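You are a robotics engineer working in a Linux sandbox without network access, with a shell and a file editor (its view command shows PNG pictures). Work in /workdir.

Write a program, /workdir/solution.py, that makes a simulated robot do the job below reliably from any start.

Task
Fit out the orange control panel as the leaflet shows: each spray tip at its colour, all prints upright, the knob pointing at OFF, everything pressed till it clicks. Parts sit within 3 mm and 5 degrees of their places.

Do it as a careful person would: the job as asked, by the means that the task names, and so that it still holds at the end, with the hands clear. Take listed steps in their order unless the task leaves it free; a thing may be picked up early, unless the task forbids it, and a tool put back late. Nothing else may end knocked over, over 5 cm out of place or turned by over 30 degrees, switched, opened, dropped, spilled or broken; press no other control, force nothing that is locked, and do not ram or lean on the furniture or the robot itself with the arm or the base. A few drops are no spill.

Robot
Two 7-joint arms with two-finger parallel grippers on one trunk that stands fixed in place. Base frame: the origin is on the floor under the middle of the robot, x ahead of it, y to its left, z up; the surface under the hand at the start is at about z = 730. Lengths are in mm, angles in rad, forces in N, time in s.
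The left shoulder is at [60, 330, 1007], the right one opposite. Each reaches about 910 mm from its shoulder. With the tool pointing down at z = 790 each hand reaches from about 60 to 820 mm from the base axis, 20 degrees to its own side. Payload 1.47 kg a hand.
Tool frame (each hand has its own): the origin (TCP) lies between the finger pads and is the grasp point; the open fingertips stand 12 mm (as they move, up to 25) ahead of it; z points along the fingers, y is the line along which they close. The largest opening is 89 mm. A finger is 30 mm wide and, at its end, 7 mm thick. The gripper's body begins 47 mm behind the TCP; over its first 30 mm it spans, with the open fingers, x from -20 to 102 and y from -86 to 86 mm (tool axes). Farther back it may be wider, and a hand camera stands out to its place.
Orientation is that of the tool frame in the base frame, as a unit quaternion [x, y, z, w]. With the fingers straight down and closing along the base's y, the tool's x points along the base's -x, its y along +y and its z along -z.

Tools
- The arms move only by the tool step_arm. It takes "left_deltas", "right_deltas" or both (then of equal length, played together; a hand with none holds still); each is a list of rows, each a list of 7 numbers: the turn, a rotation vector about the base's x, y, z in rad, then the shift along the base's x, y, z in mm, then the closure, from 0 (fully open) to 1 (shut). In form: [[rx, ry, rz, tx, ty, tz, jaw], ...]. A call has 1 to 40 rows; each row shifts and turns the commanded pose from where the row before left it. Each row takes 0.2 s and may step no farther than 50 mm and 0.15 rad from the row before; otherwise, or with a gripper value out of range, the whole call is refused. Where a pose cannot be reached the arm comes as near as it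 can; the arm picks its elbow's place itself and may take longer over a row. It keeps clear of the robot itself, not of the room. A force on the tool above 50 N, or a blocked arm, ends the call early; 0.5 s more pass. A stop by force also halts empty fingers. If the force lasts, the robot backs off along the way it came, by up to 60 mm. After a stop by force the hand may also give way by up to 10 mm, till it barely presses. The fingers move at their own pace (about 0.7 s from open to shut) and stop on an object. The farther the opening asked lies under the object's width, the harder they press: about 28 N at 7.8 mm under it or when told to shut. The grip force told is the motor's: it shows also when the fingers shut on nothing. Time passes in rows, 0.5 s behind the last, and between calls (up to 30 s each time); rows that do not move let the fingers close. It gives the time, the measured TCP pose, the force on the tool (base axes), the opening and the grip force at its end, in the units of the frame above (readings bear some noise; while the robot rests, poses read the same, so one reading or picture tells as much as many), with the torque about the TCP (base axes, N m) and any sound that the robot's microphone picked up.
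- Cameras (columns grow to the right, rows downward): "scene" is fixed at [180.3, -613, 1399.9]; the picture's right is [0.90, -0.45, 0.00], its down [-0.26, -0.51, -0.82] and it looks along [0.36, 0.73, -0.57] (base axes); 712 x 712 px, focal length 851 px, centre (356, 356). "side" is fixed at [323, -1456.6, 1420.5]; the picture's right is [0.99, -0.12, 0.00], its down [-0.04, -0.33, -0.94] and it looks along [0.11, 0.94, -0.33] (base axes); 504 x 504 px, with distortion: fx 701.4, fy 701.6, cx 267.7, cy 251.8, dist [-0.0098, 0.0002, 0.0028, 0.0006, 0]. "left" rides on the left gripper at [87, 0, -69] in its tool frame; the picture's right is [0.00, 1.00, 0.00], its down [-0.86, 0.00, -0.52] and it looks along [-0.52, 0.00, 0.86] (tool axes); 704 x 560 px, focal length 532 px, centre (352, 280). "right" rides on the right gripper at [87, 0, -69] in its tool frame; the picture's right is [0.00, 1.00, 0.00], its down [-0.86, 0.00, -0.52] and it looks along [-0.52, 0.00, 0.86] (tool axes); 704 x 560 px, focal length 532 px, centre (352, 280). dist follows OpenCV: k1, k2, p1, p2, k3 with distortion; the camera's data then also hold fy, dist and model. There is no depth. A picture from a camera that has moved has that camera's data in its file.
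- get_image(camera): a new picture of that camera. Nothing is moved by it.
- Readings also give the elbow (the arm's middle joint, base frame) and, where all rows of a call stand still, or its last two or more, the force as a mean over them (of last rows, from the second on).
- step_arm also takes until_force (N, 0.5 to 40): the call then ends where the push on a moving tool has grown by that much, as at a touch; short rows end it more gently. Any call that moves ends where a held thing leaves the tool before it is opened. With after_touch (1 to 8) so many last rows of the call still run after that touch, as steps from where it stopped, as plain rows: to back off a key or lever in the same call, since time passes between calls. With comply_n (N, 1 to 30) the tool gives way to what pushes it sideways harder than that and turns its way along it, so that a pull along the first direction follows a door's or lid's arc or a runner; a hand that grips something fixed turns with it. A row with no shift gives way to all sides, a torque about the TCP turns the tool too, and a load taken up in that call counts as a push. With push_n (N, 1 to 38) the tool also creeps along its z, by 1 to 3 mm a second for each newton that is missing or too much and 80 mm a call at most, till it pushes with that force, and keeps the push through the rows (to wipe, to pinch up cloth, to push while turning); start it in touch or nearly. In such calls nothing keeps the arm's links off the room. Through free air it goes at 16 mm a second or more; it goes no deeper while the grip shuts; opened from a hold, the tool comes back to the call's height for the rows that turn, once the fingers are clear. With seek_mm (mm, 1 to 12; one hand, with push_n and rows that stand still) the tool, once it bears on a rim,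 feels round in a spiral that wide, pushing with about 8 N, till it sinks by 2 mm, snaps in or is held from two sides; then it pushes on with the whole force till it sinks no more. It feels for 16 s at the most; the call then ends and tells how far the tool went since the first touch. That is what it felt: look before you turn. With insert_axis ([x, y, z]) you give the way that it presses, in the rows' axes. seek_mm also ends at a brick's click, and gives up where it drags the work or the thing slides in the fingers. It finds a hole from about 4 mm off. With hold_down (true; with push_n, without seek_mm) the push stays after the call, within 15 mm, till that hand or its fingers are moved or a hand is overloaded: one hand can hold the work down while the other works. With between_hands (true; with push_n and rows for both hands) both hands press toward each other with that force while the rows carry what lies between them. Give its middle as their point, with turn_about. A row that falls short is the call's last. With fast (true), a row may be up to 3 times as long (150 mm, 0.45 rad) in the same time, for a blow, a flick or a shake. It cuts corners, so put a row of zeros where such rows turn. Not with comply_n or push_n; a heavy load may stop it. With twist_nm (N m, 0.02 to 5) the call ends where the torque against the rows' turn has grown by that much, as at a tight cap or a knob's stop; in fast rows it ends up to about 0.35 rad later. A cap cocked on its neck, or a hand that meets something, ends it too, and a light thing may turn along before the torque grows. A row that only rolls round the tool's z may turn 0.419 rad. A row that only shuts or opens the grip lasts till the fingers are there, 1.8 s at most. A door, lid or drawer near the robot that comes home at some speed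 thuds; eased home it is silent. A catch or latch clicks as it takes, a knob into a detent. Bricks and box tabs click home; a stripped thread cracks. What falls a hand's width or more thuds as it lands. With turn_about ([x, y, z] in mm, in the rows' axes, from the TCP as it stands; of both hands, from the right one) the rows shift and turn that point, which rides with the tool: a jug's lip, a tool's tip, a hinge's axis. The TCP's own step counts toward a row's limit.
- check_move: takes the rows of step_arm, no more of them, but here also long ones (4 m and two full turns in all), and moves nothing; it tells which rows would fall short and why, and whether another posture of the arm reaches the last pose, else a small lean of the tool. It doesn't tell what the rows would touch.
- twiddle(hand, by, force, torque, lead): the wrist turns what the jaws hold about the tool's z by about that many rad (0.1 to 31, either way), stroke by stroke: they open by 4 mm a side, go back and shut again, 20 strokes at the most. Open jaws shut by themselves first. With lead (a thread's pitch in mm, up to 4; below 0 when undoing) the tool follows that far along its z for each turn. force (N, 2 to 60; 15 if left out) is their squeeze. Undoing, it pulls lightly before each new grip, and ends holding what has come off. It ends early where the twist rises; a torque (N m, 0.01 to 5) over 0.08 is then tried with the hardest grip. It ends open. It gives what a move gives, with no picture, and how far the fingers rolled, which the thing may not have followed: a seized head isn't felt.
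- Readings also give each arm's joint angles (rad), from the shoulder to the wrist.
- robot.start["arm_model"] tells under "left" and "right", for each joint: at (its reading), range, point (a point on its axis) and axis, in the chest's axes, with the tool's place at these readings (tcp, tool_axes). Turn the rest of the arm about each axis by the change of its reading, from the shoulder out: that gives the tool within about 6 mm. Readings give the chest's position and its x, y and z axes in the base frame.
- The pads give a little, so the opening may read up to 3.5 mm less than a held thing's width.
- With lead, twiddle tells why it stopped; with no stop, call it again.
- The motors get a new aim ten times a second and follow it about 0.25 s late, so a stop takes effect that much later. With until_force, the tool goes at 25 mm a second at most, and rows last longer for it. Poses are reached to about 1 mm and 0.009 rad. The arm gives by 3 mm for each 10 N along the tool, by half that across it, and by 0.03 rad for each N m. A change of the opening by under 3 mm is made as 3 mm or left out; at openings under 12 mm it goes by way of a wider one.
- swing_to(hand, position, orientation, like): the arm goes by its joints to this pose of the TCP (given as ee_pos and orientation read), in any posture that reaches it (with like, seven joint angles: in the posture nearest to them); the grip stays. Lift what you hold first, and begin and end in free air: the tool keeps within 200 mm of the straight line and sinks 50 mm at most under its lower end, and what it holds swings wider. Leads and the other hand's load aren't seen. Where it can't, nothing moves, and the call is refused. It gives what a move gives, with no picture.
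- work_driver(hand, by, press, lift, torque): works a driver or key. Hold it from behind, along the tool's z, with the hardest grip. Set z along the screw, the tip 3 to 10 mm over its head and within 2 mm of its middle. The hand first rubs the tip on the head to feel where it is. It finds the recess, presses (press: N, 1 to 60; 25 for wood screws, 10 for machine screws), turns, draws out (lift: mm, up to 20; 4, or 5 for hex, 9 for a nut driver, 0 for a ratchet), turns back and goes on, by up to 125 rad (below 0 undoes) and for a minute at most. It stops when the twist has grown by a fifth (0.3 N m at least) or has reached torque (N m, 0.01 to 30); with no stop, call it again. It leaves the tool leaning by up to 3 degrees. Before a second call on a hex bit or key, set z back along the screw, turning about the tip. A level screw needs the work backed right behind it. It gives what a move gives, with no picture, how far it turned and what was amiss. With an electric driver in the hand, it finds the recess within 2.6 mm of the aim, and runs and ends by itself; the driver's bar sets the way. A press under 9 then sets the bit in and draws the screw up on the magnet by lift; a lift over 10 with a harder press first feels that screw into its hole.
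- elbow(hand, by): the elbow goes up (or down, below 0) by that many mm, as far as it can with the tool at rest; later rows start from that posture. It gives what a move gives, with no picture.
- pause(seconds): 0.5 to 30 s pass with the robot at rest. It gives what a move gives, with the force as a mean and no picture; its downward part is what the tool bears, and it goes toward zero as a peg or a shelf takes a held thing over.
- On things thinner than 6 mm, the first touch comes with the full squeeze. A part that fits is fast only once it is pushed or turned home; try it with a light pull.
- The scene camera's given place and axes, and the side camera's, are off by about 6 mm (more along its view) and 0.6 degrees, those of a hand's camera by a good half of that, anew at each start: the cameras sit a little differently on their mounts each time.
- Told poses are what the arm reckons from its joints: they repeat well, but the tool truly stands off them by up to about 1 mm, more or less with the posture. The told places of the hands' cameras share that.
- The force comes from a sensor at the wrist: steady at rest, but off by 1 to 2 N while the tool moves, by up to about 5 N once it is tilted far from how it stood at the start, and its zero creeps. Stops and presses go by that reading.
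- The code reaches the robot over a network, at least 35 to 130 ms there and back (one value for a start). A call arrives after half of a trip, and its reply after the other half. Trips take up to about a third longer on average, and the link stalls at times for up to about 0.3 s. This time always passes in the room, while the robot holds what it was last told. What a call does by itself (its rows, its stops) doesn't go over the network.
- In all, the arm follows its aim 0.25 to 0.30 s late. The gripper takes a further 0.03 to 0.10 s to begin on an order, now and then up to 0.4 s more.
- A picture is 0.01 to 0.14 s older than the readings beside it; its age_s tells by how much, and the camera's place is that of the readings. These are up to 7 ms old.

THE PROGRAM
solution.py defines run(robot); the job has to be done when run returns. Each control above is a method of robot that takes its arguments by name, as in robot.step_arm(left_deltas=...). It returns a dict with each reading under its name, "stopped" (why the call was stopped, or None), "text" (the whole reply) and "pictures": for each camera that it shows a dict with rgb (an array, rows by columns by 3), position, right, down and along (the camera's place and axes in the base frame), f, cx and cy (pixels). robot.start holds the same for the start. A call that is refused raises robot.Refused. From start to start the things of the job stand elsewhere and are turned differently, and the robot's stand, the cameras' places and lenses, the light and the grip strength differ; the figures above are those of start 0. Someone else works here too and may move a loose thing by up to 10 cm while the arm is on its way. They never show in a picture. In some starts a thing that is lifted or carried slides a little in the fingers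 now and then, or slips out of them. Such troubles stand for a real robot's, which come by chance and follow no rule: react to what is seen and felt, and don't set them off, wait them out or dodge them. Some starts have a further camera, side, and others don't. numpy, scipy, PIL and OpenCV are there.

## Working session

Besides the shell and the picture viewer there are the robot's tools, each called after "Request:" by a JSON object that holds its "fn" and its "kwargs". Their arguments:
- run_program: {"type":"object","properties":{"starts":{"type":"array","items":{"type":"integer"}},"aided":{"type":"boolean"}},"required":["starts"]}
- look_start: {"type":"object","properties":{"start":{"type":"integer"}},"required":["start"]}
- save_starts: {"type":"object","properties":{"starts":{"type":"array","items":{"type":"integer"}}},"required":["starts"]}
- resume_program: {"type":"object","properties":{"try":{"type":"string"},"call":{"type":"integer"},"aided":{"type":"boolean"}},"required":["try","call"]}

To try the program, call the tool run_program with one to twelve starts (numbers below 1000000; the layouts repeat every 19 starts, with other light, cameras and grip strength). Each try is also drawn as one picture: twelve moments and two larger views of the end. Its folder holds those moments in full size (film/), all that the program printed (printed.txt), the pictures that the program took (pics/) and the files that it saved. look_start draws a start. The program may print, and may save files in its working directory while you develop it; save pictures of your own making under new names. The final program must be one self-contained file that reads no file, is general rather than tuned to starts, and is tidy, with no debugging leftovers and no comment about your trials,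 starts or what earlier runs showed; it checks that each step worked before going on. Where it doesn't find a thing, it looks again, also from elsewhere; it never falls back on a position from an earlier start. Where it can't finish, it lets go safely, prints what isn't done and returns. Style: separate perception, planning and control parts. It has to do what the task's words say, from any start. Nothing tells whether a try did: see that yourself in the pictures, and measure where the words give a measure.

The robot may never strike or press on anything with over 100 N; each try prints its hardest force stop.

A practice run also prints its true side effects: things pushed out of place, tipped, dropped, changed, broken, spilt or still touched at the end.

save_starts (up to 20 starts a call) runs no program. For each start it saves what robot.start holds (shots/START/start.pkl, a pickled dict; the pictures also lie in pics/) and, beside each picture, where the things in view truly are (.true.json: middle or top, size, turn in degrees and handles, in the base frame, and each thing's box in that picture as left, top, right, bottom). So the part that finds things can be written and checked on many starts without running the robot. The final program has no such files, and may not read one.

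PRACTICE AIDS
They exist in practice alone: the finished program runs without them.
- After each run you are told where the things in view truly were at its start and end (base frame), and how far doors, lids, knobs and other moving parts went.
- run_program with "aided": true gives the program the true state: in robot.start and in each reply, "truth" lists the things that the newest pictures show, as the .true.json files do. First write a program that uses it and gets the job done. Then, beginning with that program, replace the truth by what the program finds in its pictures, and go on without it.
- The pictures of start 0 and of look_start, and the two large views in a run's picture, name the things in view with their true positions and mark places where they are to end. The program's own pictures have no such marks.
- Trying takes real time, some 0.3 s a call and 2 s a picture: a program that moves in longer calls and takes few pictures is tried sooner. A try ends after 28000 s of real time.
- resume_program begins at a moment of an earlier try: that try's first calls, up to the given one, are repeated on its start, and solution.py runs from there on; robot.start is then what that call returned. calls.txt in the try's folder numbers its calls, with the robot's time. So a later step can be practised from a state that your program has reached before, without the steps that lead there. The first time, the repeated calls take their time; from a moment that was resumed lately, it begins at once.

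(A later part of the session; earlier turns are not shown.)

```bash
cd /workdir; cat src/80_job.py
```

```text
class Fitter:
    """Takes, carries, inserts and presses parts, and checks each of these."""

    def __init__(self, hands, bench):
        self.hands, self.bench = hands, bench
        self.last_hold = None

    def planner(self, but=None):
        return PartPlanner({name: hand.planner for name, hand in self.hands.items()}, self.bench, but)

    def go_over(self, hold):
        hand, self.last_hold = self.hands[hold.hand], hold
        hand.take_over()
        hand.swing(moved(hold.tool, PartPlanner.LIFT * UP), hold.posture)
        return hand

    def aim_at(self, hand, part, hold, planned):
        """Look at the part again: the tool's pose for the hold now, or None if that needs a new plan."""
        view = hand.look()
        seen = sight_closely(part, view)
        note('seen', seen.score, twist_between(part.pose, seen.pose))
        if seen.score < 0.23:
            self.bench.loose.remove(part)
            self.bench.false_leads.append(part)
            raise Setback(f"the {part.kind.name} isn't where it was")
        part.pose = seen.pose
        sight_neighbours(self.bench, part, view)
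        tool = part.pose @ inverse(planned) @ hold.tool
        if gap_xy(planned, part.pose) > 10 or np.linalg.norm(turn_between(planned, part.pose)) > 0.15:
            return None
        return tool if np.isfinite(self.planner(part).room_for(tool[None], hold.opening)[0]) else None

    def take(self, part, hold):
        """Pick the part up; False if it lies otherwise than was planned for."""
        kind, grasp, planned = part.kind, hold.grasp, part.pose
        self.hands[hold.hand].set_opening(max(hold.opening + 15, 60))
        hand = self.go_over(hold)
        tool = self.aim_at(hand, part, hold, planned)
        if tool is not None:
            hand.lower_to(moved(tool, 40 * UP))
            tool = self.aim_at(hand, part, hold, planned)
        if tool is None:
            hand.line(moved(hold.tool, PartPlanner.LIFT * UP))
            return False
        hand.set_opening(hold.opening)
        hand.lower_to(moved(tool, 25 * UP))
        hand.settle(moved(tool, 25 * UP))
        hand.lower_to(moved(hand.aim, -25 * UP))
        hand.settle(tool, 0.6, 3)
        hand.set_opening(grasp.width - 10)
        hand.rest()
        note('grip', hand.opening, grasp.width, hand.squeeze, hand.force, twist_between(tool, hand.pose))
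        if not hand.has_grip or abs(hand.opening - grasp.width) > (15 if grasp.is_rough or kind.is_soft else 3.5):
            raise Setback(f"the fingers missed the {kind.name}")
        held = inverse(turn(z=hold.spin * kind.has_print) @ grasp.pose)
        held[[0, 2], 3] = (inverse(hand.pose) @ part.pose)[[0, 2], 3]
        if not hand.pull_free(20):
            raise Setback(f"the {kind.name} is stuck")
        self.bench.loose.remove(part)
        hand.load = Load(kind, held, hand.pose[2, :3].copy())
        hand.rise(PartPlanner.LIFT - 20)
        return True

    def look_at_load(self, hand):
        view, load = hand.look(), hand.load
        pose, support = sight_in_hand(load, view)
        note('in hand', support, twist_between(load.pose, pose), hand.opening)
        load.pose = pose
        return view

    def put_down(self, hold, pose):
        """Set the held part on the table at the pose."""
        hand = self.go_over(hold)
        kind, tool = hand.load.kind, hold.tool
        pose = pose @ turn(z=hold.spin * (not kind.has_print))
        if not hold.grasp.is_rough:
            self.look_at_load(hand)
            tool = pose @ inverse(hand.load.pose)
        hand.lower_to(moved(tool, 8 * UP))
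        hand.feel_down(12, 2.5)
        note('down', twist_between(tool, hand.pose), hand.stopped is not None)
        hand.let_go(hold.opening)
        self.bench.loose.insert(0, Sighting(kind, moved(pose, (hand.pose[:3, 3] - tool[:3, 3]) * (1, 1, 0)), 1.0))
        hand.rise(PartPlanner.LIFT)

    def set_aside(self, hand):
        """Put down a part that can't go where it was meant to."""
        grasp = Grasp(inverse(hand.load.pose), hand.opening)
        way = self.planner().way_down(hand.name, hand.load.kind, grasp)
        if way is None:
            hand.line(moved(hand.aim, (TABLE_Z - hand.pose[2, 3]) * UP), pace=5.0, until_force=3)
            hand.let_go(hand.opening + 10)
            hand.rise(PartPlanner.LIFT + 30)
        else:
            self.put_down(*way)

    def track_panel(self, view, held=()):
        panel, support = find_panel(self.bench, view, held)
        note('panel', support, twist_between(self.bench.panel, panel))
        if support < 0.35:
            raise Setback("the panel isn't where it was")
        self.bench.panel = panel

    def aim_for_seat(self, hand, seat, hold):
        """Look at the held part and the panel: the tool's pose with the part home."""
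        kind, view = seat.kind, self.look_at_load(hand)
        self.track_panel(view, [(kind.shape, hand.pose @ hand.load.pose)])
        home = self.bench.panel @ seat.local @ turn(z=hold.spin * (not kind.has_print)) @ inverse(hand.load.pose)
        room = self.planner().room_for(moved(home, (0.6 * kind.entry + 1) * UP)[None], hand.opening)[0]
        if np.isinf(room) or np.linalg.norm(turn_between(hold.tool, home)) > 0.35:
            raise Setback(f"the {kind.name} lies badly in the fingers")
        return home

    @staticmethod
    def work_in(hand, home):
        """Ease the held part into its hole, feeling round for it where it catches; False if it doesn't go."""
        kind, stalls = hand.load.kind, 0
        hand.feel_down(kind.entry + 1.5, 3)
        note('touch', twist_between(home, hand.pose), hand.force, hand.stopped is not None)
        while (left := hand.pose[2, 3] - home[2, 3]) > kind.well_in + 0.7:
            if stalls > 2:
                return False
            if stalls or left > kind.entry - 1:
                hand.push(10, seek_mm=3)
            else:
                hand.push(7, comply_n=1)
            note('seek' if stalls or left > kind.entry - 1 else 'push', twist_between(home, hand.pose), hand.force)
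            stalls += hand.pose[2, 3] - home[2, 3] > left - 0.7
        hand.ease_off()
        return True

    def insert(self, seat, hold):
        """Bring the held part into its seat, as far as it slides."""
        seat.tried = True
        hand, entry = self.go_over(hold), seat.kind.entry
        for heights in ((25, 4, 1.5), (4, 1.5)):
            for height in heights:
                home = self.aim_for_seat(hand, seat, hold)
                hand.lower_to(moved(home, (entry + height) * UP))
            hand.settle(moved(home, (entry + 1.5) * UP), 0.25, 8)
            note('hover', twist_between(home, hand.pose))
            if self.work_in(hand, home):
                hand.let_go(hold.opening)
                seat.filled = True
                hand.rise(PartPlanner.LIFT - 10)
                return
            hand.rise(home[2, 3] + entry + 20 - hand.pose[2, 3])
        raise Setback(f"the {seat.kind.name} didn't go in")

    def nearest_hold(self, holds, purpose):
        def cost(hold):
            hand = self.hands[hold.hand]
            return hold.cost + hold.grasp.cost + 0.1 * np.abs(hold.posture - hand.joints).max() + 0.1 * hand.is_parked

        if not holds:
            raise Setback(f"no hand has room to {purpose}")
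        return min(holds, key=cost)

    def check_print(self, seat, view):
        """A part whose print isn't upright counts as loose again, so that it is taken out and put in anew."""
        seen = sight_seated(self.bench, seat, view)
        note('seated', seen.score, twist_between(self.bench.panel @ seat.local, seen.pose))
        if seen.score > 0.3 and abs(turn_between(self.bench.panel, seen.pose)[2]) > 0.06:
            seat.filled = False
            self.bench.loose.insert(0, seen)
            raise Setback(f"the {seat.kind.name} isn't upright")

    def press(self, seat):
        """Press on the part until it clicks."""
        kind, planned = seat.kind, self.bench.panel
        holds = self.planner(seat).holds(kind, planned @ seat.local, presses_of(kind), tilt_cost=0.8)
        hold = self.nearest_hold(holds, f"press the {kind.name}")
        self.hands[hold.hand].set_opening(hold.opening)
        hand = self.go_over(hold)
        view = hand.look()
        self.track_panel(view)
        if kind.has_print:
            self.check_print(seat, view)
        home = self.bench.panel @ inverse(planned) @ hold.tool

        def proud():
            return hand.pose[2, 3] - home[2, 3]

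        hand.lower_to(moved(home, (kind.entry + 8) * UP))
        hand.settle(moved(home, (kind.entry + 8) * UP))
        hand.feel_down(kind.entry + 12, 3)
        note('top', twist_between(home, hand.pose), hand.force)
        for _ in range(3):
            hand.push(7)
            note('   7', twist_between(home, hand.pose), hand.force)
            if proud() < kind.well_in + 0.5:
                break
        seat.filled = -4 < proud() < kind.well_in + 2
        if not seat.filled:
            raise Setback(f"the {kind.name} doesn't sit in its seat")
        for force in (17, 21, 25, 30, 36):
            hand.push(force, lean=0.27)
            note('  ', force, twist_between(home, hand.pose), hand.force)
            if hand.heard and proud() < 2:
                break
        seat.filled = seat.home = proud() < 2.5
        hand.rise(PartPlanner.LIFT + 15)
        if not seat.home:
            raise Setback(f"the {kind.name} doesn't go home")

    def withdraw(self, hand):
        """Bring a hand up from wherever a setback left it, and put down what it still holds."""
        if self.last_hold:
            self.bench.bad_holds.append(self.last_hold.tool)
            self.last_hold = None
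        if hand.has_grip and not hand.load:
            hand.set_opening(hand.opening + 10)
        if hand.pose[2, 3] < TABLE_Z + 130:
            hand.rise(TABLE_Z + 150 - hand.pose[2, 3])
        if hand.load:
            self.set_aside(hand)


# =============================================================================
# The job
# =============================================================================


class Job:
    MOST_SETBACKS = 8
    MOST_MOVES = 200

    def __init__(self, robot):
        self.bench = Bench(Room())
        self.hands = {name: Hand(robot, name, self.bench.room) for name in ("left", "right")}
        for hand, other in itertools.permutations(self.hands.values()):
            hand.other = other
            hand.planner.parked_arm = other.planner.outline(other.planner.rest_posture)
        self.scout = Scout(self.hands, self.bench)
        self.fitter = Fitter(self.hands, self.bench)

    def next_move(self, seats):
        """The easiest way to bring a part to one of the seats: (seat, part, transfers)."""
        moves = []
        for seat in seats:
            kind, goal = seat.kind, self.bench.panel @ seat.local
            if not any(move[0].kind is kind for move in moves):
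                at_seat = self.fitter.planner().holds(kind, moved(goal, kind.well_in * UP), tilt_cost=0.8)
                for part in [part for part in self.bench.loose if part.kind is kind]:
                    most = min((cost_of(move[2]) for move in moves), default=np.inf)
                    if route := self.fitter.planner(part).route(kind, part.pose, at_seat, goal, most):
                        moves.append((seat, part, route))
        if not moves:
            raise Setback(f"no part can be brought to {seats[0]}")
        return moves[-1]

    def advance(self, seats):
        """One move toward filling the seats of a step."""
        started = [seat for seat in seats if seat.filled]
        if started:
            self.fitter.press(started[0])
            return
        seat, part, route = self.next_move(seats)
        note('==', seat.kind.name, part.pose[:3, 3], [(t.take.hand, pitch_of(t.take.grasp), round(t.cost, 1)) for t in route])
        if not self.fitter.take(part, route[0].take):
            return
        if len(route) > 1:
            self.fitter.put_down(route[0].leave, route[0].pose)
        else:
            self.fitter.insert(seat, route[0].leave)

    def open_seats(self):
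        """What is left of the first step that isn't done."""
        return next(filter(None, ([seat for seat in step if not seat.home] for step in self.bench.steps)), [])

    def recover(self):
        hand = min(self.hands.values(), key=lambda hand: hand.is_parked)
        self.fitter.withdraw(hand)
        if self.bench.clutter:
            self.scout.look_again(hand)

    def work(self):
        """Go on until the job is done, or until setbacks keep one seat from being filled."""
        setbacks, troubled = Counter(), False
        for _ in range(self.MOST_MOVES):
            progress = sum(seat.home for seat in self.bench.seats)
            try:
                if troubled:
                    self.recover()
                    troubled = False
                elif not self.bench.clutter:
                    self.hands["right"].park()
                    self.hands["left"].raise_elbow()
                    self.scout.survey()
                elif self.open_seats():
                    self.advance(self.open_seats())
                else:
                    return
            except Setback as setback:
                print(f"Setback: {setback}.")
                note('SETBACK', setback)
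                setbacks[progress] += 1
                troubled = True
                if setbacks[progress] > self.MOST_SETBACKS:
                    return

    def finish(self):
        for hand in sorted(self.hands.values(), key=lambda hand: hand.is_parked):
            try:
                self.fitter.withdraw(hand)
                hand.park()
            except Setback as setback:
                print(f"While withdrawing: {setback}.")
        undone = [str(seat) for seat in self.bench.seats if not seat.home] if self.bench.steps else ["everything"]
        print("Not done: " + "; ".join(undone) + "." if undone else "The panel is fitted out.")


def run(robot):
    job = Job(robot)
    job.work()
    job.finish()
```

```bash
cd /workdir; cat src/60_control.py
```

```text
# =============================================================================
# Control
# =============================================================================


class Setback(Exception):
    """A step did not work; the job looks again and retries."""


class Hand:
    """One arm with its gripper and camera."""

    def __init__(self, robot, name, room):
        self.robot, self.name = robot, name
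        self.kin = Kinematics(robot.start["arm_model"][name], np.array(robot.start["chest position"], float))
        self.planner = ArmPlanner(self.kin, room)
        self.camera = Camera()
        self.other = None
        self.load = None
        self.closure = 0.0
        self.read(robot.start)
        self.aim = self.pose.copy()

    def read(self, reply):
        def reading(key):
            return np.array(reply[f"{self.name}_{key}"], float)
        self.pose = frame(Rotation.from_quat(reading("orientation")).as_matrix(), reading("ee_pos"))
        self.joints = reading("joint angles")
        self.force = reading("mean force" if f"{self.name}_mean force" in reply else "wrist_force")
        self.opening = float(reading("opening"))
        self.squeeze = float(reading("gripper_force"))
        self.stopped = reply.get("stopped")
        self.fell_short = "out of reach" in reply["text"]
        self.heard = str(reply.get("heard") or "")

    @property
    def has_grip(self):
        return self.squeeze > 3

    def check_load(self):
        if self.load and not self.has_grip:
            kind, self.load = self.load.kind, None
            raise Setback(f"the {kind.name} slipped out of the fingers")

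    def step(self, rows, **options):
        self.read(self.robot.step_arm(**{f"{self.name}_deltas": rows}, **options))
        if self.stopped or self.fell_short or "push_n" in options:
            self.aim = self.pose.copy()
        self.check_load()

    def rows_to(self, goal, pace):
        spin, way = turn_between(self.aim, goal), goal[:3, 3] - self.aim[:3, 3]
        count = int(np.clip(np.ceil(max(np.linalg.norm(way) / pace, np.linalg.norm(spin) / 0.12)), 1, 38))
        return [[*(spin / count).tolist(), *(way / count).tolist(), self.closure]] * count

    def still(self, count=1):
        return [[0.0] * 6 + [self.closure]] * count

    def line(self, goal, pace=30.0, until_force=None):
        """Go straight to the goal; False if something stopped the hand on the way."""
        rows = self.rows_to(goal, pace)
        self.aim = goal.copy()
        if until_force:
            self.step(rows, until_force=until_force)
        else:
            self.step(rows + self.still())
        return not self.stopped

    def settle(self, goal, tolerance=0.4, tries=5):
        """Take out what is left between the fingertips and their goal, a little at a time."""
        tips = (0, 0, 25)
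        for _ in range(tries):
            miss, spin = carry(goal, tips) - carry(self.pose, tips), turn_between(self.pose, goal)
            if np.linalg.norm(miss * (1, 1, 0.5)) < tolerance and np.linalg.norm(spin) < 0.012:
                break
            self.line(nudged(self.aim, np.r_[0.7 * miss, spin * (np.linalg.norm(spin) > 0.008)]))

    def lower_to(self, goal):
        if not self.line(goal, pace=5.0, until_force=6):
            note('met', twist_between(goal, self.pose), self.force)
            raise Setback(f"the {self.name} hand met something on its way down")
        if np.linalg.norm(goal[:3, 3] - self.pose[:3, 3]) > 6:
            raise Setback(f"the {self.name} hand fell short")

    def feel_down(self, depth, force):
        """Go down until something is touched, by `depth` at most."""
        self.line(moved(self.aim, -depth * UP), pace=1.0, until_force=force)

    def push(self, force, lean=0.0, **options):
        """Push down. As the arm gives it drags the work outward, which a lean toward the shoulder makes up for."""
        inward = unit((self.kin.shoulder - self.pose[:3, 3]) * (1, 1, 0))
        self.step(self.still(3), push_n=force, insert_axis=unit(lean * inward - UP).tolist(), **options)

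    def ease_off(self):
        self.rise(0.6 * max(self.force[2], 0))

    def rise(self, height):
        goal = moved(self.aim, height * UP)
        if not self.line(goal):
            self.line(goal)
        self.aim = self.pose.copy()

    def pull_free(self, height):
        """Lift what has just been gripped; False if it is stuck."""
        goal = moved(self.aim, height * UP)
        return any(self.line(goal, pace=5.0, until_force=4) for _ in range(2))

    def rest(self):
        self.step(self.still(2))

    def set_opening(self, opening):
        self.closure = float(np.clip(1 - (opening - 0.5) / FULL_OPENING, 0, 1)) if opening > 0 else 1.0
        self.step(self.still(2))

    def let_go(self, opening):
        self.load = None
        self.set_opening(opening)

    def look(self):
        self.rest()
        return View(self.robot.get_image(camera=self.name)["pictures"][self.name], self.pose, self.opening, self.camera)

    def has_way_to(self, posture):
        return self.planner.route(self.joints, posture, self.other.planner.outline(self.other.joints))

    def swing_leg(self, posture, goal=None, halvings=3):
        """One swing; where the robot refuses it, the same way in halves."""
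        goal = self.kin.pose_at(posture) if goal is None else goal
        try:
            self.read(self.robot.swing_to(hand=self.name, position=goal[:3, 3].tolist(), like=posture.tolist(),
                                          orientation=Rotation.from_matrix(goal[:3, :3]).as_quat().tolist()))
        except self.robot.Refused as refusal:
            note('refused', halvings, str(refusal), str(self.joints.round(2)), str(posture.round(2)))
            if not halvings:
                raise Setback(f"the {self.name} arm can't swing there") from refusal
            self.swing_leg((self.joints + posture) / 2, None, halvings - 1)
            self.swing_leg(posture, goal, halvings - 1)
        self.aim = self.pose.copy()
        self.check_load()
        if self.stopped:
            raise Setback(f"the {self.name} arm was stopped on its way")

    def swing(self, goal, posture):
        """Go by the joints to a pose in free air."""
        route = self.has_way_to(posture)
        if route is None:
            raise Setback(f"the {self.name} arm has no clear way")
        for stop in route[:-1]:
            self.swing_leg(stop)
        self.swing_leg(posture, goal)

    def raise_elbow(self):
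        """An elbow that is folded inward goes up, once the wrist has been rolled away from its limit."""
        if abs(self.joints[2]) > 1.5:
            roll = self.joints - [0, 0, 0, 0, 0, 0, 1.3 * np.sign(self.joints[6])]
            self.line(self.kin.pose_at(roll))
            self.read(self.robot.elbow(hand=self.name, by=200))
            upright = np.r_[self.joints[0] + self.joints[2], 0, 0, self.joints[3:]]
            self.swing(self.kin.pose_at(upright), upright)

    @property
    def is_parked(self):
        return np.linalg.norm(self.planner.rest_pose[:3, 3] - self.pose[:3, 3]) < 20

    def park(self):
        if not self.is_parked:
            self.swing(self.planner.rest_pose, self.planner.rest_posture)

    def take_over(self):
        self.other.park()
```

```bash
cd /workdir; cat src/40_kinematics.py src/45_room.py src/47_grasps.py
```

```text
# =============================================================================
# Planning
# =============================================================================


def box_points(xs, ys, zs, spacing):
    """Points on the surface of a box."""
    axes = [np.linspace(a, b, max(2, int(np.ceil(abs(b - a) / spacing)) + 1)) for a, b in (xs, ys, zs)]
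    grid = np.stack(np.meshgrid(*axes, indexing="ij"), -1)
    skin = np.ones(grid.shape[:3], bool)
    skin[1:-1, 1:-1, 1:-1] = False
    return grid[skin]


@cache
def gripper_points(opening):
    """Outline of a hand in its tool frame: (points on the fingers, points on the rest)."""
    half, tip = opening / 2, fingertip_reach(opening)
    finger = np.vstack([box_points((-15, 15), (half, half + 7), (tip - 36, tip), 5),
                        box_points((-10, 10), (half + 13, half + 13.5), (tip - 36, tip - 13), 6)])
    linkage = np.vstack([box_points((-15, 15), (half, half + 20), (tip - 48, tip - 35), 11),
                         box_points((-10, 10), (half + 20, half + 32), (tip - 62, tip - 48), 12),
                         box_points((-10, 10), (half + 32, half + 44), (tip - 85, tip - 62), 12)])
    mirror = np.array([1, -1, 1])
    rest = np.vstack([linkage, linkage * mirror,
                      box_points((-28, 28), (-54, 54), (-95, -45), 18),
                      box_points((-38, 38), (-54, 54), (-180, -95), 28),
                      box_points((-60, -30), (-24, 24), (-118, -76), 15),
                      carry(CAMERA_MOUNT, box_points((-16, 16), (-15, 15), (-29, 1), 15)),
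                      np.linspace((38, 0, -125), (80, 0, -95), 4)])
    return np.vstack([finger, finger * mirror]), rest


class Kinematics:
    """One arm's joints, from the model that the robot reports."""

    LIMIT_MARGIN = np.array([0.3, 0.2, 0.3, 0.33, 0.4, 0.2, 0.42])
    SWIVELS = (0.0, 0.35, -0.35, 0.75, -0.75)

    def __init__(self, model, chest):
        self.zero = np.array(model["at"], float)
        self.limits = np.array(model["range"], float)
        self.points = np.array(model["point"], float) + chest
        self.axes = unit(model["axis"])
        self.skews = np.array([np.cross(np.eye(3), axis) for axis in self.axes])
        self.tool = frame(Rotation.from_matrix(np.array(model["tool_axes"]).T).as_matrix(),
                          np.array(model["tcp"]) + chest)
        self.shoulder = self.points[0]

    def forward(self, q):
        """Tool poses, joint points and joint axes for rows of joint angles."""
        rot = np.tile(np.eye(3), (len(q), 1, 1))
        offset = np.zeros((len(q), 3))
        points, axes = [], []
        for i, skew in enumerate(self.skews):
            points.append(rot @ self.points[i] + offset)
            axes.append(rot @ self.axes[i])
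            angle = (q[:, i] - self.zero[i])[:, None, None]
            rot = rot @ (np.eye(3) + np.sin(angle) * skew + (1 - np.cos(angle)) * (skew @ skew))
            offset = points[-1] - rot @ self.points[i]
        poses = np.tile(np.eye(4), (len(q), 1, 1))
        poses[:, :3, :3] = rot @ self.tool[:3, :3]
        poses[:, :3, 3] = rot @ self.tool[:3, 3] + offset
        return poses, np.stack(points, 1), np.stack(axes, 1)

    def pose_at(self, posture):
        return self.forward(posture[None])[0][0]

    def solve(self, poses, seeds, rounds=16, keep_swivel=True):
        """Joint angles near the seeds, and whether each is usable. The third joint sets the elbow's swivel."""
        q = np.array(seeds, float)
        for _ in range(rounds):
            now, points, axes = self.forward(q)
            spin = Rotation.from_matrix(poses[:, :3, :3] @ now[:, :3, :3].transpose(0, 2, 1)).as_rotvec()
            error = np.hstack([(poses[:, :3, 3] - now[:, :3, 3]) / 300, spin])
            if np.abs(error).max() < 2e-4:
                break
            jac = np.concatenate([np.cross(axes, now[:, None, :3, 3] - points) / 300, axes], 2)
            jac[:, 2] *= not keep_swivel
            step = jac @ np.linalg.solve(jac.transpose(0, 2, 1) @ jac + 4e-4 * np.eye(6), error[..., None])
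            step = step[..., 0]
            q += step * np.minimum(1, 0.4 / np.abs(step).max(1, keepdims=True).clip(1e-9))
            q[:, 6] = wrap(q[:, 6])
        slack = np.minimum(q - self.limits[:, 0], self.limits[:, 1] - q)
        stretch = np.linalg.norm(points[:, 4] - self.shoulder, axis=1)
        return q, (np.abs(error).max(1) < 2e-3) & (slack > self.LIMIT_MARGIN).all(1) & (stretch < 638)

    def seeds(self, poses, swivel):
        """Elbow-up starting guesses."""
        q = np.tile([0, 0.3, swivel, 1.7, 0, 1.0, 0], (len(poses), 1)).astype(float)
        wrist = poses[:, :3, 3] - 247 * poses[:, :3, 2] - self.shoulder
        q[:, 0] = np.arctan2(wrist[:, 1], wrist[:, 0]) * np.sign(self.axes[0, 2]) - swivel
        now, _, axes = self.forward(q)
        spin = Rotation.from_matrix(poses[:, :3, :3] @ now[:, :3, :3].transpose(0, 2, 1)).as_quat()
        q[:, 6] = wrap(2 * np.arctan2(spin[:, 2], spin[:, 3]) * np.sign(axes[:, 6, 2]))
        return q

    def balls(self, q):
        """Spheres that enclose the arm from the elbow to the flange: (centres, radii)."""
        poses, points, axes = self.forward(q)
        elbow, wrist, flange = points[:, 3], points[:, 4], poses[:, :3, 3] - 170 * poses[:, :3, 2]
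        knuckle = poses[:, :3, 3] - 247 * poses[:, :3, 2]
        near, far = (2 * elbow + wrist) / 3, (elbow + 2 * wrist) / 3
        centres = [elbow - 30 * axes[:, 3], elbow + 65 * axes[:, 3], near + 25 * axes[:, 3],
                   far + 35 * axes[:, 5], wrist + 60 * axes[:, 5], wrist,
                   (wrist + knuckle) / 2, knuckle, (knuckle + flange) / 2, flange]
        return np.stack(centres, 1), np.array([80, 75, 90, 85, 62, 62, 60, 55, 52, 48.0])


@dataclass
class Solid:
    """A box, or a cylinder along z, centred on its pose."""
    pose: np.ndarray
    half: tuple
    is_round: bool = False

    def distance(self, points):
        local = (points - self.pose[:3, 3]) @ self.pose[:3, :3]
        if self.is_round:
            out = np.stack([np.hypot(local[..., 0], local[..., 1]) - self.half[0],
                            np.abs(local[..., 2]) - self.half[2]], -1)
        else:
            out = np.abs(local) - self.half
        return np.linalg.norm(np.maximum(out, 0), axis=-1) + np.minimum(out.max(-1), 0)


@dataclass
class Room:
    """The wall at the left and the leaflets at the back. Until they are seen, they are taken to be close."""
    wall_y: float = 490.0
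    leaflets: list = field(default_factory=lambda: [shift(710, y, TABLE_Z) for y in (-400, 0, 400)])

    def distance(self, points):
        nearest = self.wall_y - points[..., 1]
        for leaflet in self.leaflets:
            x, y, z = np.moveaxis(carry(inverse(leaflet), points), -1, 0)
            ahead = z * np.sin(LEAFLET_LEAN) - x * np.cos(LEAFLET_LEAN)
            beside, above = np.abs(y) - LEAFLET_WIDTH / 2 - 5, z - LEAFLET_HEIGHT
            nearest = np.minimum(nearest, np.maximum.reduce([ahead, beside, above]))
        return nearest


def spread(poses, points):
    """The points of a frame at each of several poses."""
    return np.einsum("nij,pj->npi", poses[:, :3, :3], points) + poses[:, None, :3, 3]


def clearance(points, solids, within):
    """For each row of points, the least distance to any of the solids, up to `within`."""
    least = np.full(points.shape[:2], float(within))
    low = points[..., 2] < TABLE_Z + Clutter.TALLEST + within
    if low.any():
        points = points[low]
        centre = points.mean(0)
        extent = np.linalg.norm(points - centre, axis=1).max() + within
        for solid in solids:
            if solid.distance(centre[None])[0] < extent:
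                least[low] = np.minimum(least[low], solid.distance(points))
    return least.min(1)


class ArmPlanner:
    """Postures and joint-space routes of one arm that keep off the room and the other arm."""

    ARM_MARGIN = 12.0
    WANTED_GAPS = (6, 25, 115, 20, 30)
    HAND = np.vstack(gripper_points(FULL_OPENING))[::5]

    def __init__(self, kinematics, room):
        self.kin = kinematics
        self.room = room
        side = np.sign(kinematics.shoulder[1])
        self.rest_pose = shift(340, 300 if side > 0 else -400, 1050) @ turn(z=-1.3 * side) @ TOOL_DOWN
        self.rest_posture = self.kin.solve(self.rest_pose[None], self.kin.seeds(self.rest_pose[None], 0.0))[0][0]
        self.parked_arm = None

    def arm_room(self, q):
        centres, radii = self.kin.balls(q)
        return (np.minimum(self.room.distance(centres), centres[..., 2] - TABLE_Z - 45) - radii).min(1)

    def strain(self, q):
        """A cost for postures that are swivelled, stretched or close to the room."""
        return 0.15 * np.abs(q[:, 2]) + 0.3 * (1.0 - q[:, 3]).clip(0) + 0.3 * (1 - self.arm_room(q) / 50).clip(0)

    def postures(self, poses, leads=()):
        """The best posture for each pose, and whether it holds also at the pose's leads (shifted poses)."""
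        poses = np.asarray(poses, float).reshape(-1, 4, 4)
        best, found = np.zeros((len(poses), 7)), np.zeros(len(poses), bool)
        knuckle = poses[:, :3, 3] - 247 * poses[:, :3, 2]
        open_ = np.linalg.norm(knuckle - self.kin.shoulder, axis=1) < 715
        for swivel in self.kin.SWIVELS:
            rows = np.flatnonzero(open_ & ~found)
            if not len(rows):
                break
            q, good = self.kin.solve(poses[rows], self.kin.seeds(poses[rows], swivel))
            good &= self.arm_room(q) > self.ARM_MARGIN
            if self.parked_arm and good.any():
                good[good] = (self.gaps(q[good], self.parked_arm)[:, 3:] > self.WANTED_GAPS[3:]).all(1)
            for lead in leads:
                if good.any():
                    there, fine = self.kin.solve(lead[rows[good]], q[good], rounds=10)
                    smooth = np.abs(there - q[good]).max(1) < 0.9
                    good[good] = fine & smooth & (self.arm_room(there) > self.ARM_MARGIN)
            best[rows[good]], found[rows[good]] = q[good], True
        return best, found

    def gaps(self, q, other):
        """For rows of joint angles: how far arm and hand keep off the room, the table and the other arm."""
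        hand = spread(self.kin.forward(q)[0], self.HAND)
        centres, radii = self.kin.balls(q)
        apart = np.linalg.norm(centres[:, :, None] - other[0], axis=-1) - radii[:, None] - other[1]
        hand_apart = np.linalg.norm(hand[:, :, None] - other[0], axis=-1) - other[1]
        return np.stack([self.arm_room(q), self.room.distance(hand).min(1), hand[..., 2].min(1) - TABLE_Z,
                         apart.min((1, 2)), hand_apart.min((1, 2))], 1)

    def straightened(self, start, end, legs):
        """Postures from start to end whose tool keeps near the straight line, or None."""
        guesses = np.linspace(start, end, legs + 1)
        poses = self.kin.forward(guesses)[0]
        for pose, share in zip(poses[1:-1], np.arange(1, legs) / legs):
            wanted = poses[0] * (1 - share) + poses[-1] * share
            pose[:3, :3] = swing_onto(pose[:3, 2], wanted[:3, 2]) @ pose[:3, :3]
            pose[:3, 3] = wanted[:3, 3]
        q, good = self.kin.solve(poses[1:-1], guesses[1:-1], keep_swivel=False)
        return [*q, end] if good.all() else None

    def route(self, start, end, other):
        """Postures to swing through from start to end, or None. `other` is the other arm as (centres, radii)."""
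        wanted = np.minimum(self.WANTED_GAPS, self.gaps(np.array([start, end]), other).min(0) - 4)

        def free(a, b):
            return (self.gaps(np.linspace(a, b, 25), other) >= wanted).all()

        if free(start, end):
            return [end]
        for legs in (2, 4):
            stops = self.straightened(start, end, legs)
            if stops and all(free(a, b) for a, b in zip([start] + stops, stops)):
                return stops
        ends = self.kin.forward(np.array([start, end]))[0][:, :3, 3]
        spots = [(min(p[0], 520), np.clip(p[1], -400, self.room.wall_y - 220), 1000) for p in (ends.mean(0), *ends)]
        q, found = self.postures([moved(turn(z=yaw) @ TOOL_DOWN, spot) for spot in spots + [self.rest_pose[:3, 3]]
                                  for yaw in np.arange(-3, 3.1, 0.75)])
        q = sorted(q[found], key=lambda via: np.abs(via - start).max() + np.abs(via - end).max())
        firsts, lasts = [via for via in q if free(start, via)], [via for via in q if free(via, end)]
        for first, last in sorted(itertools.product(firsts, lasts), key=lambda pair: np.abs(pair[0] - pair[1]).max()):
            if first is last:
                return [first, end]
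            if free(first, last):
                return [first, last, end]
        return None

    def outline(self, q):
        """The whole arm as (centres, radii), for the other arm to avoid."""
        centres, radii = self.kin.balls(q[None])
        hand = carry(self.kin.pose_at(q), [(20, 0, -100), (0, 0, -20)])
        return np.vstack([centres[0], hand]), np.r_[radii, 100, 70]


def viewing_poses(target, distance, slants, yaws):
    """Tool poses whose camera looks at the target, slanted from the vertical by each of the slants."""
    camera_ahead = CAMERA_MOUNT @ shift(z=distance)
    lean = np.arctan2(-CAMERA_MOUNT[0, 2], CAMERA_MOUNT[2, 2])
    poses = []
    for slant, yaw in itertools.product(slants, yaws):
        tool = turn(z=yaw) @ turn(y=lean - slant) @ TOOL_DOWN
        poses.append(moved(tool, np.asarray(target, float) - (tool @ camera_ahead)[:3, 3]))
    return np.array(poses)


@dataclass(eq=False)
class Grasp:
    """A way to put the fingers to a part: the tool's pose in the part's frame, and the opening there."""
    pose: np.ndarray
    width: float
    cost: float = 0.0
    gaps: tuple = (5.0, 2.5)
    is_rough: bool = False


def pinch(pitch, width, span, floors, cost, slide=0.0):
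    """The grasp at a pitch whose pads cover most of the part's axis over the span, or None if it is too slight.

    `floors` are the surfaces that the fingertips keep off, each as (direction, distance from the part's origin).
    """
    tool = turn(y=np.radians(pitch)) @ TOOL_DOWN
    across, along = tool[:3, 0], tool[:3, 2]
    tips = grid_of(30, 0.5)[:, [0, 2, 1]]
    for direction, distance in floors:
        tips = tips[tips @ direction + 15 * abs(across @ direction) <= distance - 0.8]
    line = np.linspace(*span, 12)[:, None] * UP - tips[:, None]
    aside, depth = line @ across, -line @ along
    covered = np.minimum((13 - np.abs(aside)) / 5, (depth - 1.5) / 2.5).clip(0, 1).mean(1) * (span[1] - span[0])
    astray = np.abs(aside.mean(1) - slide) * (2.0 if slide else 0.15) + 0.1 * np.abs(depth.mean(1) - 7.5)
    best = np.argmax(np.minimum(covered, 9) - astray)
    if covered[best] < 2.5:
        return None
    return Grasp(moved(tool, tips[best] - fingertip_reach(width) * along), width, cost + 1.5 / covered[best])


@cache
def grasps_of(kind):
    """Grasps on the part's head: from above, for turning it over, from the side, from below, and end to end."""
    shape, head = kind.shape, kind.shape.head
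    top = (UP, shape.high)
    grasps = []
    for k in range(1 if head.is_round else 4):
        width, breadth = head.width[(k + 1) % len(head.width)], head.width[k % len(head.width)]
        level, tilted, turning = ((-UP, min(-shape.low, depth)) for depth in (2.0, kind.well_in, 11.0))
        families = [(0, [level], 0.0, slide) for slide in (0, -7, 7)]
        families += [(pitch, [tilted], 0.05, 0) for pitch in (12, -12, 24, -24, 36, -33, 48)]
        families += [(180 + pitch, [top], 0.0, 0) for pitch in (0, 20, -20)]
        for sign in (1, -1):
            side = (np.array([-sign, 0, 0]), breadth / 2)
            families += [(sign * pitch, [side, turning], 0.2, 0) for pitch in (35, 45, 55)]
            families += [(sign * pitch, [side, top], 0.2, 0) for pitch in (125, 135, 145)]
            families += [(sign * pitch, [side], 0.0, slide) for pitch in (90, 70, 110) for slide in (0, -7, 7)]
            families += [(sign * 90, [side], 0.1, sign * slide) for slide in (11, 14)]
        for pitch, floors, cost, slide in families:
            grasp = pinch(pitch, width, (head.low, head.high), floors, cost + 0.02 * abs(slide), slide)
            if grasp:
                grasps.append(replace(grasp, pose=turn(z=k * np.pi / 2) @ grasp.pose))
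    return grasps + cornerwise_grasps(shape)


def cornerwise_grasps(shape):
    """Grasps by the ends or corners of a round part that lies too close to something for a grasp on its head."""
    grasps = []
    for yaw in np.radians([angle for angle in np.arange(0, 360, 7.5) if angle % 180 and shape.head.is_round]):
        tool = turn(y=-np.pi / 2) @ turn(z=yaw) @ TOOL_DOWN
        x, y, _ = carry(inverse(tool), shape.rim_points).T
        touches = np.array([x[y > y.max() - 0.2].mean(), x[y < y.min() + 0.2].mean()])
        width = np.ptp(y)
        skew = np.arctan2(np.ptp(touches), width)
        if skew < 0.45 and np.ptp(touches) < 16:
            for slide in np.linspace(-1, 1, 5) * (12 - np.ptp(touches) / 2):
                pose = tool @ shift(touches.mean() + slide, y.max() - width / 2, 6.5 - fingertip_reach(width))
                cost = 0.7 + 0.4 * (abs(np.cos(yaw)) > 0.1) + skew + 0.04 * abs(slide)
                grasps.append(Grasp(pose, width, cost, (4.0, 2.5), is_rough=True))
    return grasps


@cache
def presses_of(kind):
    """Ways to set the fingertips on a part's head: flat, or with their lower edge. They straddle a bore or a paddle."""
    head = kind.shape.head
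    raised = kind is ROCKER
    height = head.high if raised else kind.shape.high
    presses = []
    for k, pitch in itertools.product(range(1 if head.is_round else 4), (0, 12, -12, 24, -24, 36, -33, 48)):
        opening = kind.shape.tiers[-1].width[(k + 1) % 2] + 3.0 if raised else 9.0 if head.bore and pitch else 0.0
        edge = shift(15 * np.sign(pitch), 0, -fingertip_reach(opening))
        pose = turn(z=k * np.pi / 2) @ shift(z=height) @ turn(y=np.radians(pitch)) @ TOOL_DOWN @ edge
        presses.append(Grasp(pose, opening, 0.2 * (pitch != 0), (0.0,)))
    return presses


def solids_of(shape, pose):
    return [Solid(pose @ shift(z=(tier.low + tier.high) / 2),
                  (tier.width[0] / 2, tier.width[-1] / 2, (tier.high - tier.low) / 2), tier.is_round)
            for tier in shape.tiers]


@dataclass
class Hold:
    """A hand at a part: its grasp, the tool's pose, the arm's posture high over that, and the opening to come with."""
    hand: str
    grasp: Grasp
    spin: float
    tool: np.ndarray
    posture: np.ndarray
    opening: float
    cost: float


@dataclass
class Transfer:
    """A part is taken with one hold and left at a pose with another."""
    take: Hold
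    leave: Hold
    pose: np.ndarray
    cost: float


def cost_of(transfers):
    return sum(transfer.cost for transfer in transfers)


class PartPlanner:
    """Finds how a part gets to its seat, by way of free places on the table where one grasp can't do it."""

    LIFT = 110.0
    SPINS = np.radians(np.arange(0, 360, 15))

    def __init__(self, arms, bench, part=None):
        self.arms, self.bench = arms, bench
        self.solids = bench.solids(but=part)

    def candidates(self, kind, pose, grasps):
        spins = self.SPINS if kind.shape.head.is_round else self.SPINS[:1]
        spun = np.array([pose @ turn(z=spin) for spin in spins])
        for grasp in grasps:
            tools = spun @ grasp.pose
            usable = (tools[:, 2, 2] < -np.cos(1.06)) & (np.abs(tools[:, 2, 1]) < 0.2)
            if usable.any():
                tools = tools[usable]
                low = spread(tools, gripper_points(grasp.width)[0])[..., 2].min(1)
                rise = (TABLE_Z + 0.7 - low).clip(0)
                tools[:, 2, 3] += rise
                yield grasp, spins[usable][rise < 3], tools[rise < 3]

    def room_for(self, tools, opening):
        """The cost of the tight spots round the hand as it comes down to each pose; inf where it doesn't fit."""
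        fingers, rest = (spread(tools, points) for points in gripper_points(opening))
        solids = [*self.solids, self.bench.clutter]
        tight, *above = (clearance(fingers + rise * UP, [*solids, self.bench.room], 5) for rise in (1.4, 5, 9.5))
        beside = np.min(above, 0)
        around = np.minimum(self.bench.room.distance(rest), rest[..., 2] - TABLE_Z).min(1)
        around = np.minimum(around, clearance(rest, solids, 20))
        cost = 0.6 * (1 - beside / 5).clip(0) + 0.5 * (1 - around / 20).clip(0)
        for tool in self.bench.bad_holds:
            apart = np.linalg.norm(tools[:, :3, 3] - tool[:3, 3], axis=1) / 8
            cost += np.exp(-apart ** 2 - (np.linalg.norm(tools[:, :3, :3] - tool[:3, :3], axis=(1, 2)) / 0.6) ** 2)
        return np.where((np.minimum(tight, beside) > 1.2) & (around > 5), cost, np.inf)

    def holds(self, kind, pose, grasps=None, tilt_cost=0.3):
        """Every way for a hand to be at a part that has this pose."""
        fitting = []
        for grasp, spins, tools in self.candidates(kind, pose, grasps or grasps_of(kind)):
            if len(tools):
                costs = np.array([self.room_for(tools, grasp.width + 2 * gap) + 0.15 * (grasp.gaps[0] - gap)
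                                  for gap in grasp.gaps])
                tilts = np.arccos(-tools[:, 2, 2].clip(-1, 1)) * np.where(tools[:, 2, 0] < 0, 1.4, 1.0)
                fitting += [(grasp, spin, tool, grasp.width + 2 * grasp.gaps[column.argmin()], column.min() + tilt_cost * tilt ** 2)
                            for spin, tool, column, tilt in zip(spins, tools, costs.T, tilts) if np.isfinite(column.min())]
        if not fitting:
            return []
        tools = np.array([entry[2] for entry in fitting])
        high, middle = (np.array([moved(tool, share * self.LIFT * UP) for tool in tools]) for share in (1, 0.5))
        holds = []
        for name, arm in self.arms.items():
            postures, found = arm.postures(high, leads=[middle, tools])
            strain = arm.strain(postures)
            holds += [Hold(name, grasp, spin, tool, postures[i], opening, cost + strain[i])
                      for i, (grasp, spin, tool, opening, cost) in enumerate(fitting) if found[i]]
        return holds

    @staticmethod
    def best_transfer(kind, takes, leaves, pose):
        """The cheapest pair of holds with one hand and one grasp; a print also keeps its turn in the hand."""
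        def key(hold):
            return hold.hand, hold.grasp, hold.spin * kind.has_print
        cheapest = {key(hold): hold for hold in sorted(leaves, key=lambda hold: -hold.cost)}
        transfers = [Transfer(take, cheapest[key(take)], pose, 1 + take.grasp.cost + take.cost + cheapest[key(take)].cost)
                     for take in takes if key(take) in cheapest]
        return min(transfers, key=lambda transfer: transfer.cost, default=None)

    def free_places(self, count=2):
        """Clear spots on the table in front, where both hands reach well."""
        spots = np.array([(x, y, TABLE_Z) for x in range(320, 530, 15) for y in range(-140, 330, 15)], float)
        room = clearance(spots[:, None] + 10 * UP, [*self.solids, self.bench.clutter], 100)
        merit = np.minimum(room, 70) - 0.08 * np.linalg.norm(spots[:, :2] - (420, 60), axis=1)
        places = []
        for _ in range(count):
            places.append(spots[merit.argmax()])
            merit[np.linalg.norm(spots - places[-1], axis=1) < 90] = -np.inf
        return places

    def stopovers(self, kind, pose):
        """Poses on the table at which the part may be taken anew."""
        upright = pose[2, 2] > 0.7
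        rests = [(kind.standing, 6 if kind.has_print else 1)] + [(rest, 8) for rest in kind.lying if not upright]
        return [moved(turn(z=yaw) @ rest, spot) for spot in self.free_places() for rest, turns in rests
                for yaw in np.arange(turns) * 2 * np.pi / turns]

    def route(self, kind, pose, at_seat, seat, most=np.inf):
        """The cheapest chain of transfers from the pose to the seat, where the holds `at_seat` fit.

        None if there is none that costs less than `most`.
        """
        stops = self.stopovers(kind, pose)
        first = self.holds(kind, pose)
        grasps = [grasp for grasp in grasps_of(kind) if not grasp.is_rough or any(hold.grasp is grasp for hold in first)]
        holds_at = cache(lambda k: self.holds(kind, stops[k], grasps) if k >= 0 else first)
        best, best_cost = None, most
        frontier, visited = [(0.0, -1, [])], set()
        while frontier:
            frontier.sort(key=lambda entry: entry[0])
            cost, here, chain = frontier.pop(0)
            if here in visited or cost + 1.3 >= best_cost:
                continue
            visited.add(here)
            if not kind.has_print or (stops[here] if chain else pose)[2, 2] > 0.9:
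                last = self.best_transfer(kind, holds_at(here), at_seat, seat)
                if last and cost + last.cost < best_cost:
                    best, best_cost = chain + [last], cost + last.cost
            if cost + 2.6 < best_cost and holds_at(here):
                for k in set(range(len(stops))) - visited:
                    step = self.best_transfer(kind, holds_at(here), holds_at(k), stops[k])
                    if step:
                        frontier.append((cost + step.cost, k, chain + [step]))
        return best



    def way_down(self, hand, kind, grasp):
        """How a hand that holds a part with this grasp can put it on the table: (hold, the part's pose), or None."""
        poses = [moved(turn(z=yaw) @ rest, spot) for spot in self.free_places()
                 for rest in kind.all_rests for yaw in np.arange(8) * np.pi / 4]
        ways = [(hold, pose) for pose in poses for hold in self.holds(kind, pose, [grasp]) if hold.hand == hand]
        return min(ways, key=lambda way: way[0].cost - 0.5 * way[1][2, 2], default=None)
```

```bash
cd /workdir; grep -n -E "SETBACK|==|STOPPED|refused" runs/024_start24/notes.txt | cut -c1-200; tail -40 runs/024_start24/notes.txt | cut -c1-220
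```

```text
7:57 == grommet [477.2 129.8 737.8] [('left', 12, (1.4))]
26:111 == grommet [746.7 335.2 736.8] [('left', 12, (1.5))]
45:164 == grommet [643.6 390.8 737.8] [('left', 24, (1.6))]
65:219 == grommet [781.5 382.8 737.0] [('left', 24, (1.6))]
84:276 == grommet [486.3 373.4 737.3] [('left', 24, (1.7))]
102:326 == meter [577.9 28.7 747.1] [('left', 0, (1.2))]
123:379 == gauge [594.3 300.4 746.1] [('left', 0, (1.2))]
125:384 == gauge [594.3 300.6 746.0] [('left', 0, (1.3))]
129:399 STOPPED stopped in row 4 (left hand): the held thing left the tool; the commanded pose is now the measured one
130:399 SETBACK the gauge slipped out of the fingers
133:524 == gauge [621.0 258.3 754.9] [('left', 90, (1.4)), ('left', -33, (1.8)), ('left', 0, (1.2))]
135:530 == gauge [624.5 257.2 757.6] [('left', 125, (1.8)), ('left', -33, (1.8)), ('left', 0, (1.2))]
141:558 == gauge [424.6 53.5 755.0] [('left', -33, (1.8)), ('left', 0, (1.2))]
143:564 == gauge [428.0 59.6 752.4] [('left', 48, (1.5)), ('left', 0, (1.2))]
148:587 SETBACK the left hand fell short
149:588 SETBACK the left arm has no clear way
150:588 SETBACK the left arm has no clear way
151:588 SETBACK the left arm has no clear way
152:588 SETBACK the left arm has no clear way
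153:588 SETBACK the left arm has no clear way
154:588 SETBACK the left arm has no clear way
156:592 SETBACK the left hand fell short
368 seated 0.52 [0.2 -0.5 0.7|-0.4 -0.5 -0.0]
375 top [0.4 0.1 1.2|-0.0 -0.1 0.2] [-0.1 0.3 0.0]
376    7 [0.9 -0.1 1.0|-0.1 -0.2 0.2] [-2.3 1.1 5.6]
377    17 [1.5 -0.2 0.9|-0.2 -0.6 0.2] [-4.3 1.7 14.7]
378 HEARD snap
378    21 [0.8 -0.2 0.0|-0.2 -0.7 0.2] [-5.2 2.0 20.3]
379 == gauge [594.3 300.4 746.1] [('left', 0, (1.2))]
383 seen 0.64 [0.0 0.2 -0.1|0.4 0.1 114.9]
384 == gauge [594.3 300.6 746.0] [('left', 0, (1.3))]
388 seen 0.71 [0.5 -0.3 -0.2|-0.4 0.0 -0.0]
391 seen 0.68 [-0.1 0.3 0.3|0.1 -0.3 -0.1]
397 grip 50.10 50 27.50 [-0.5 0.6 0.4] [0.1 -0.2 0.2|-0.1 0.3 -0.0]
399 STOPPED stopped in row 4 (left hand): the held thing left the tool; the commanded pose is now the measured one
399 SETBACK the gauge slipped out of the fingers
448 slab 0.76 [722.0 111.7 763.6] -86.77
524 stock [('black tip', 0.65, [635.0, -85.0, 752.0]), ('rocker', 0.62, [471.0, -29.0, 745.0]), ('knob', 0.57, [587.0, 217.0, 740.0]), ('indicator', 0.56, [433.0, 328.0, 741.0]), ('red tip', 0.55, [679.0, -85.0, 751.0]),
524 == gauge [621.0 258.3 754.9] [('left', 90, (1.4)), ('left', -33, (1.8)), ('left', 0, (1.2))]
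529 seen 0.45 [3.4 -1.1 2.8|-0.3 18.4 6.2]
530 == gauge [624.5 257.2 757.6] [('left', 125, (1.8)), ('left', -33, (1.8)), ('left', 0, (1.2))]
534 seen 0.45 [1.4 0.5 0.0|0.2 0.2 0.7]
537 seen 0.66 [-2.8 -0.1 0.7|0.4 5.7 3.6]
546 grip 50.10 50 26.10 [-0.2 0.7 0.1] [0.3 0.4 -0.1|-0.1 -0.1 0.1]
554 in hand 0.61 [-0.2 0.4 -1.3|1.0 -5.0 -0.3] 50.10
556 down [-0.4 -1.5 3.4|-0.0 -0.2 -0.2] True
558 == gauge [424.6 53.5 755.0] [('left', -33, (1.8)), ('left', 0, (1.2))]
563 seen 0.75 [3.4 6.1 -2.6|-11.0 11.0 -1.5]
564 == gauge [428.0 59.6 752.4] [('left', 48, (1.5)), ('left', 0, (1.2))]
569 seen 0.40 [0.6 1.1 1.1|-0.2 0.2 -0.1]
572 seen 0.29 [-0.1 -0.2 0.9|0.4 -0.0 1.1]
580 grip 50.10 50 25.00 [0.0 -0.0 -0.1] [-0.0 -0.3 -0.2|0.2 -0.3 -0.1]
586 in hand 0.67 [-0.1 0.2 -0.2|-115.9 0.4 106.8] 50.10
587 SETBACK the left hand fell short
588 SETBACK the left arm has no clear way
588 SETBACK the left arm has no clear way
588 SETBACK the left arm has no clear way
588 SETBACK the left arm has no clear way
588 SETBACK the left arm has no clear way
588 SETBACK the left arm has no clear way
591 in hand 0.74 [0.1 0.0 0.1|0.0 1.4 -0.3] 50.10
592 SETBACK the left hand fell short
```

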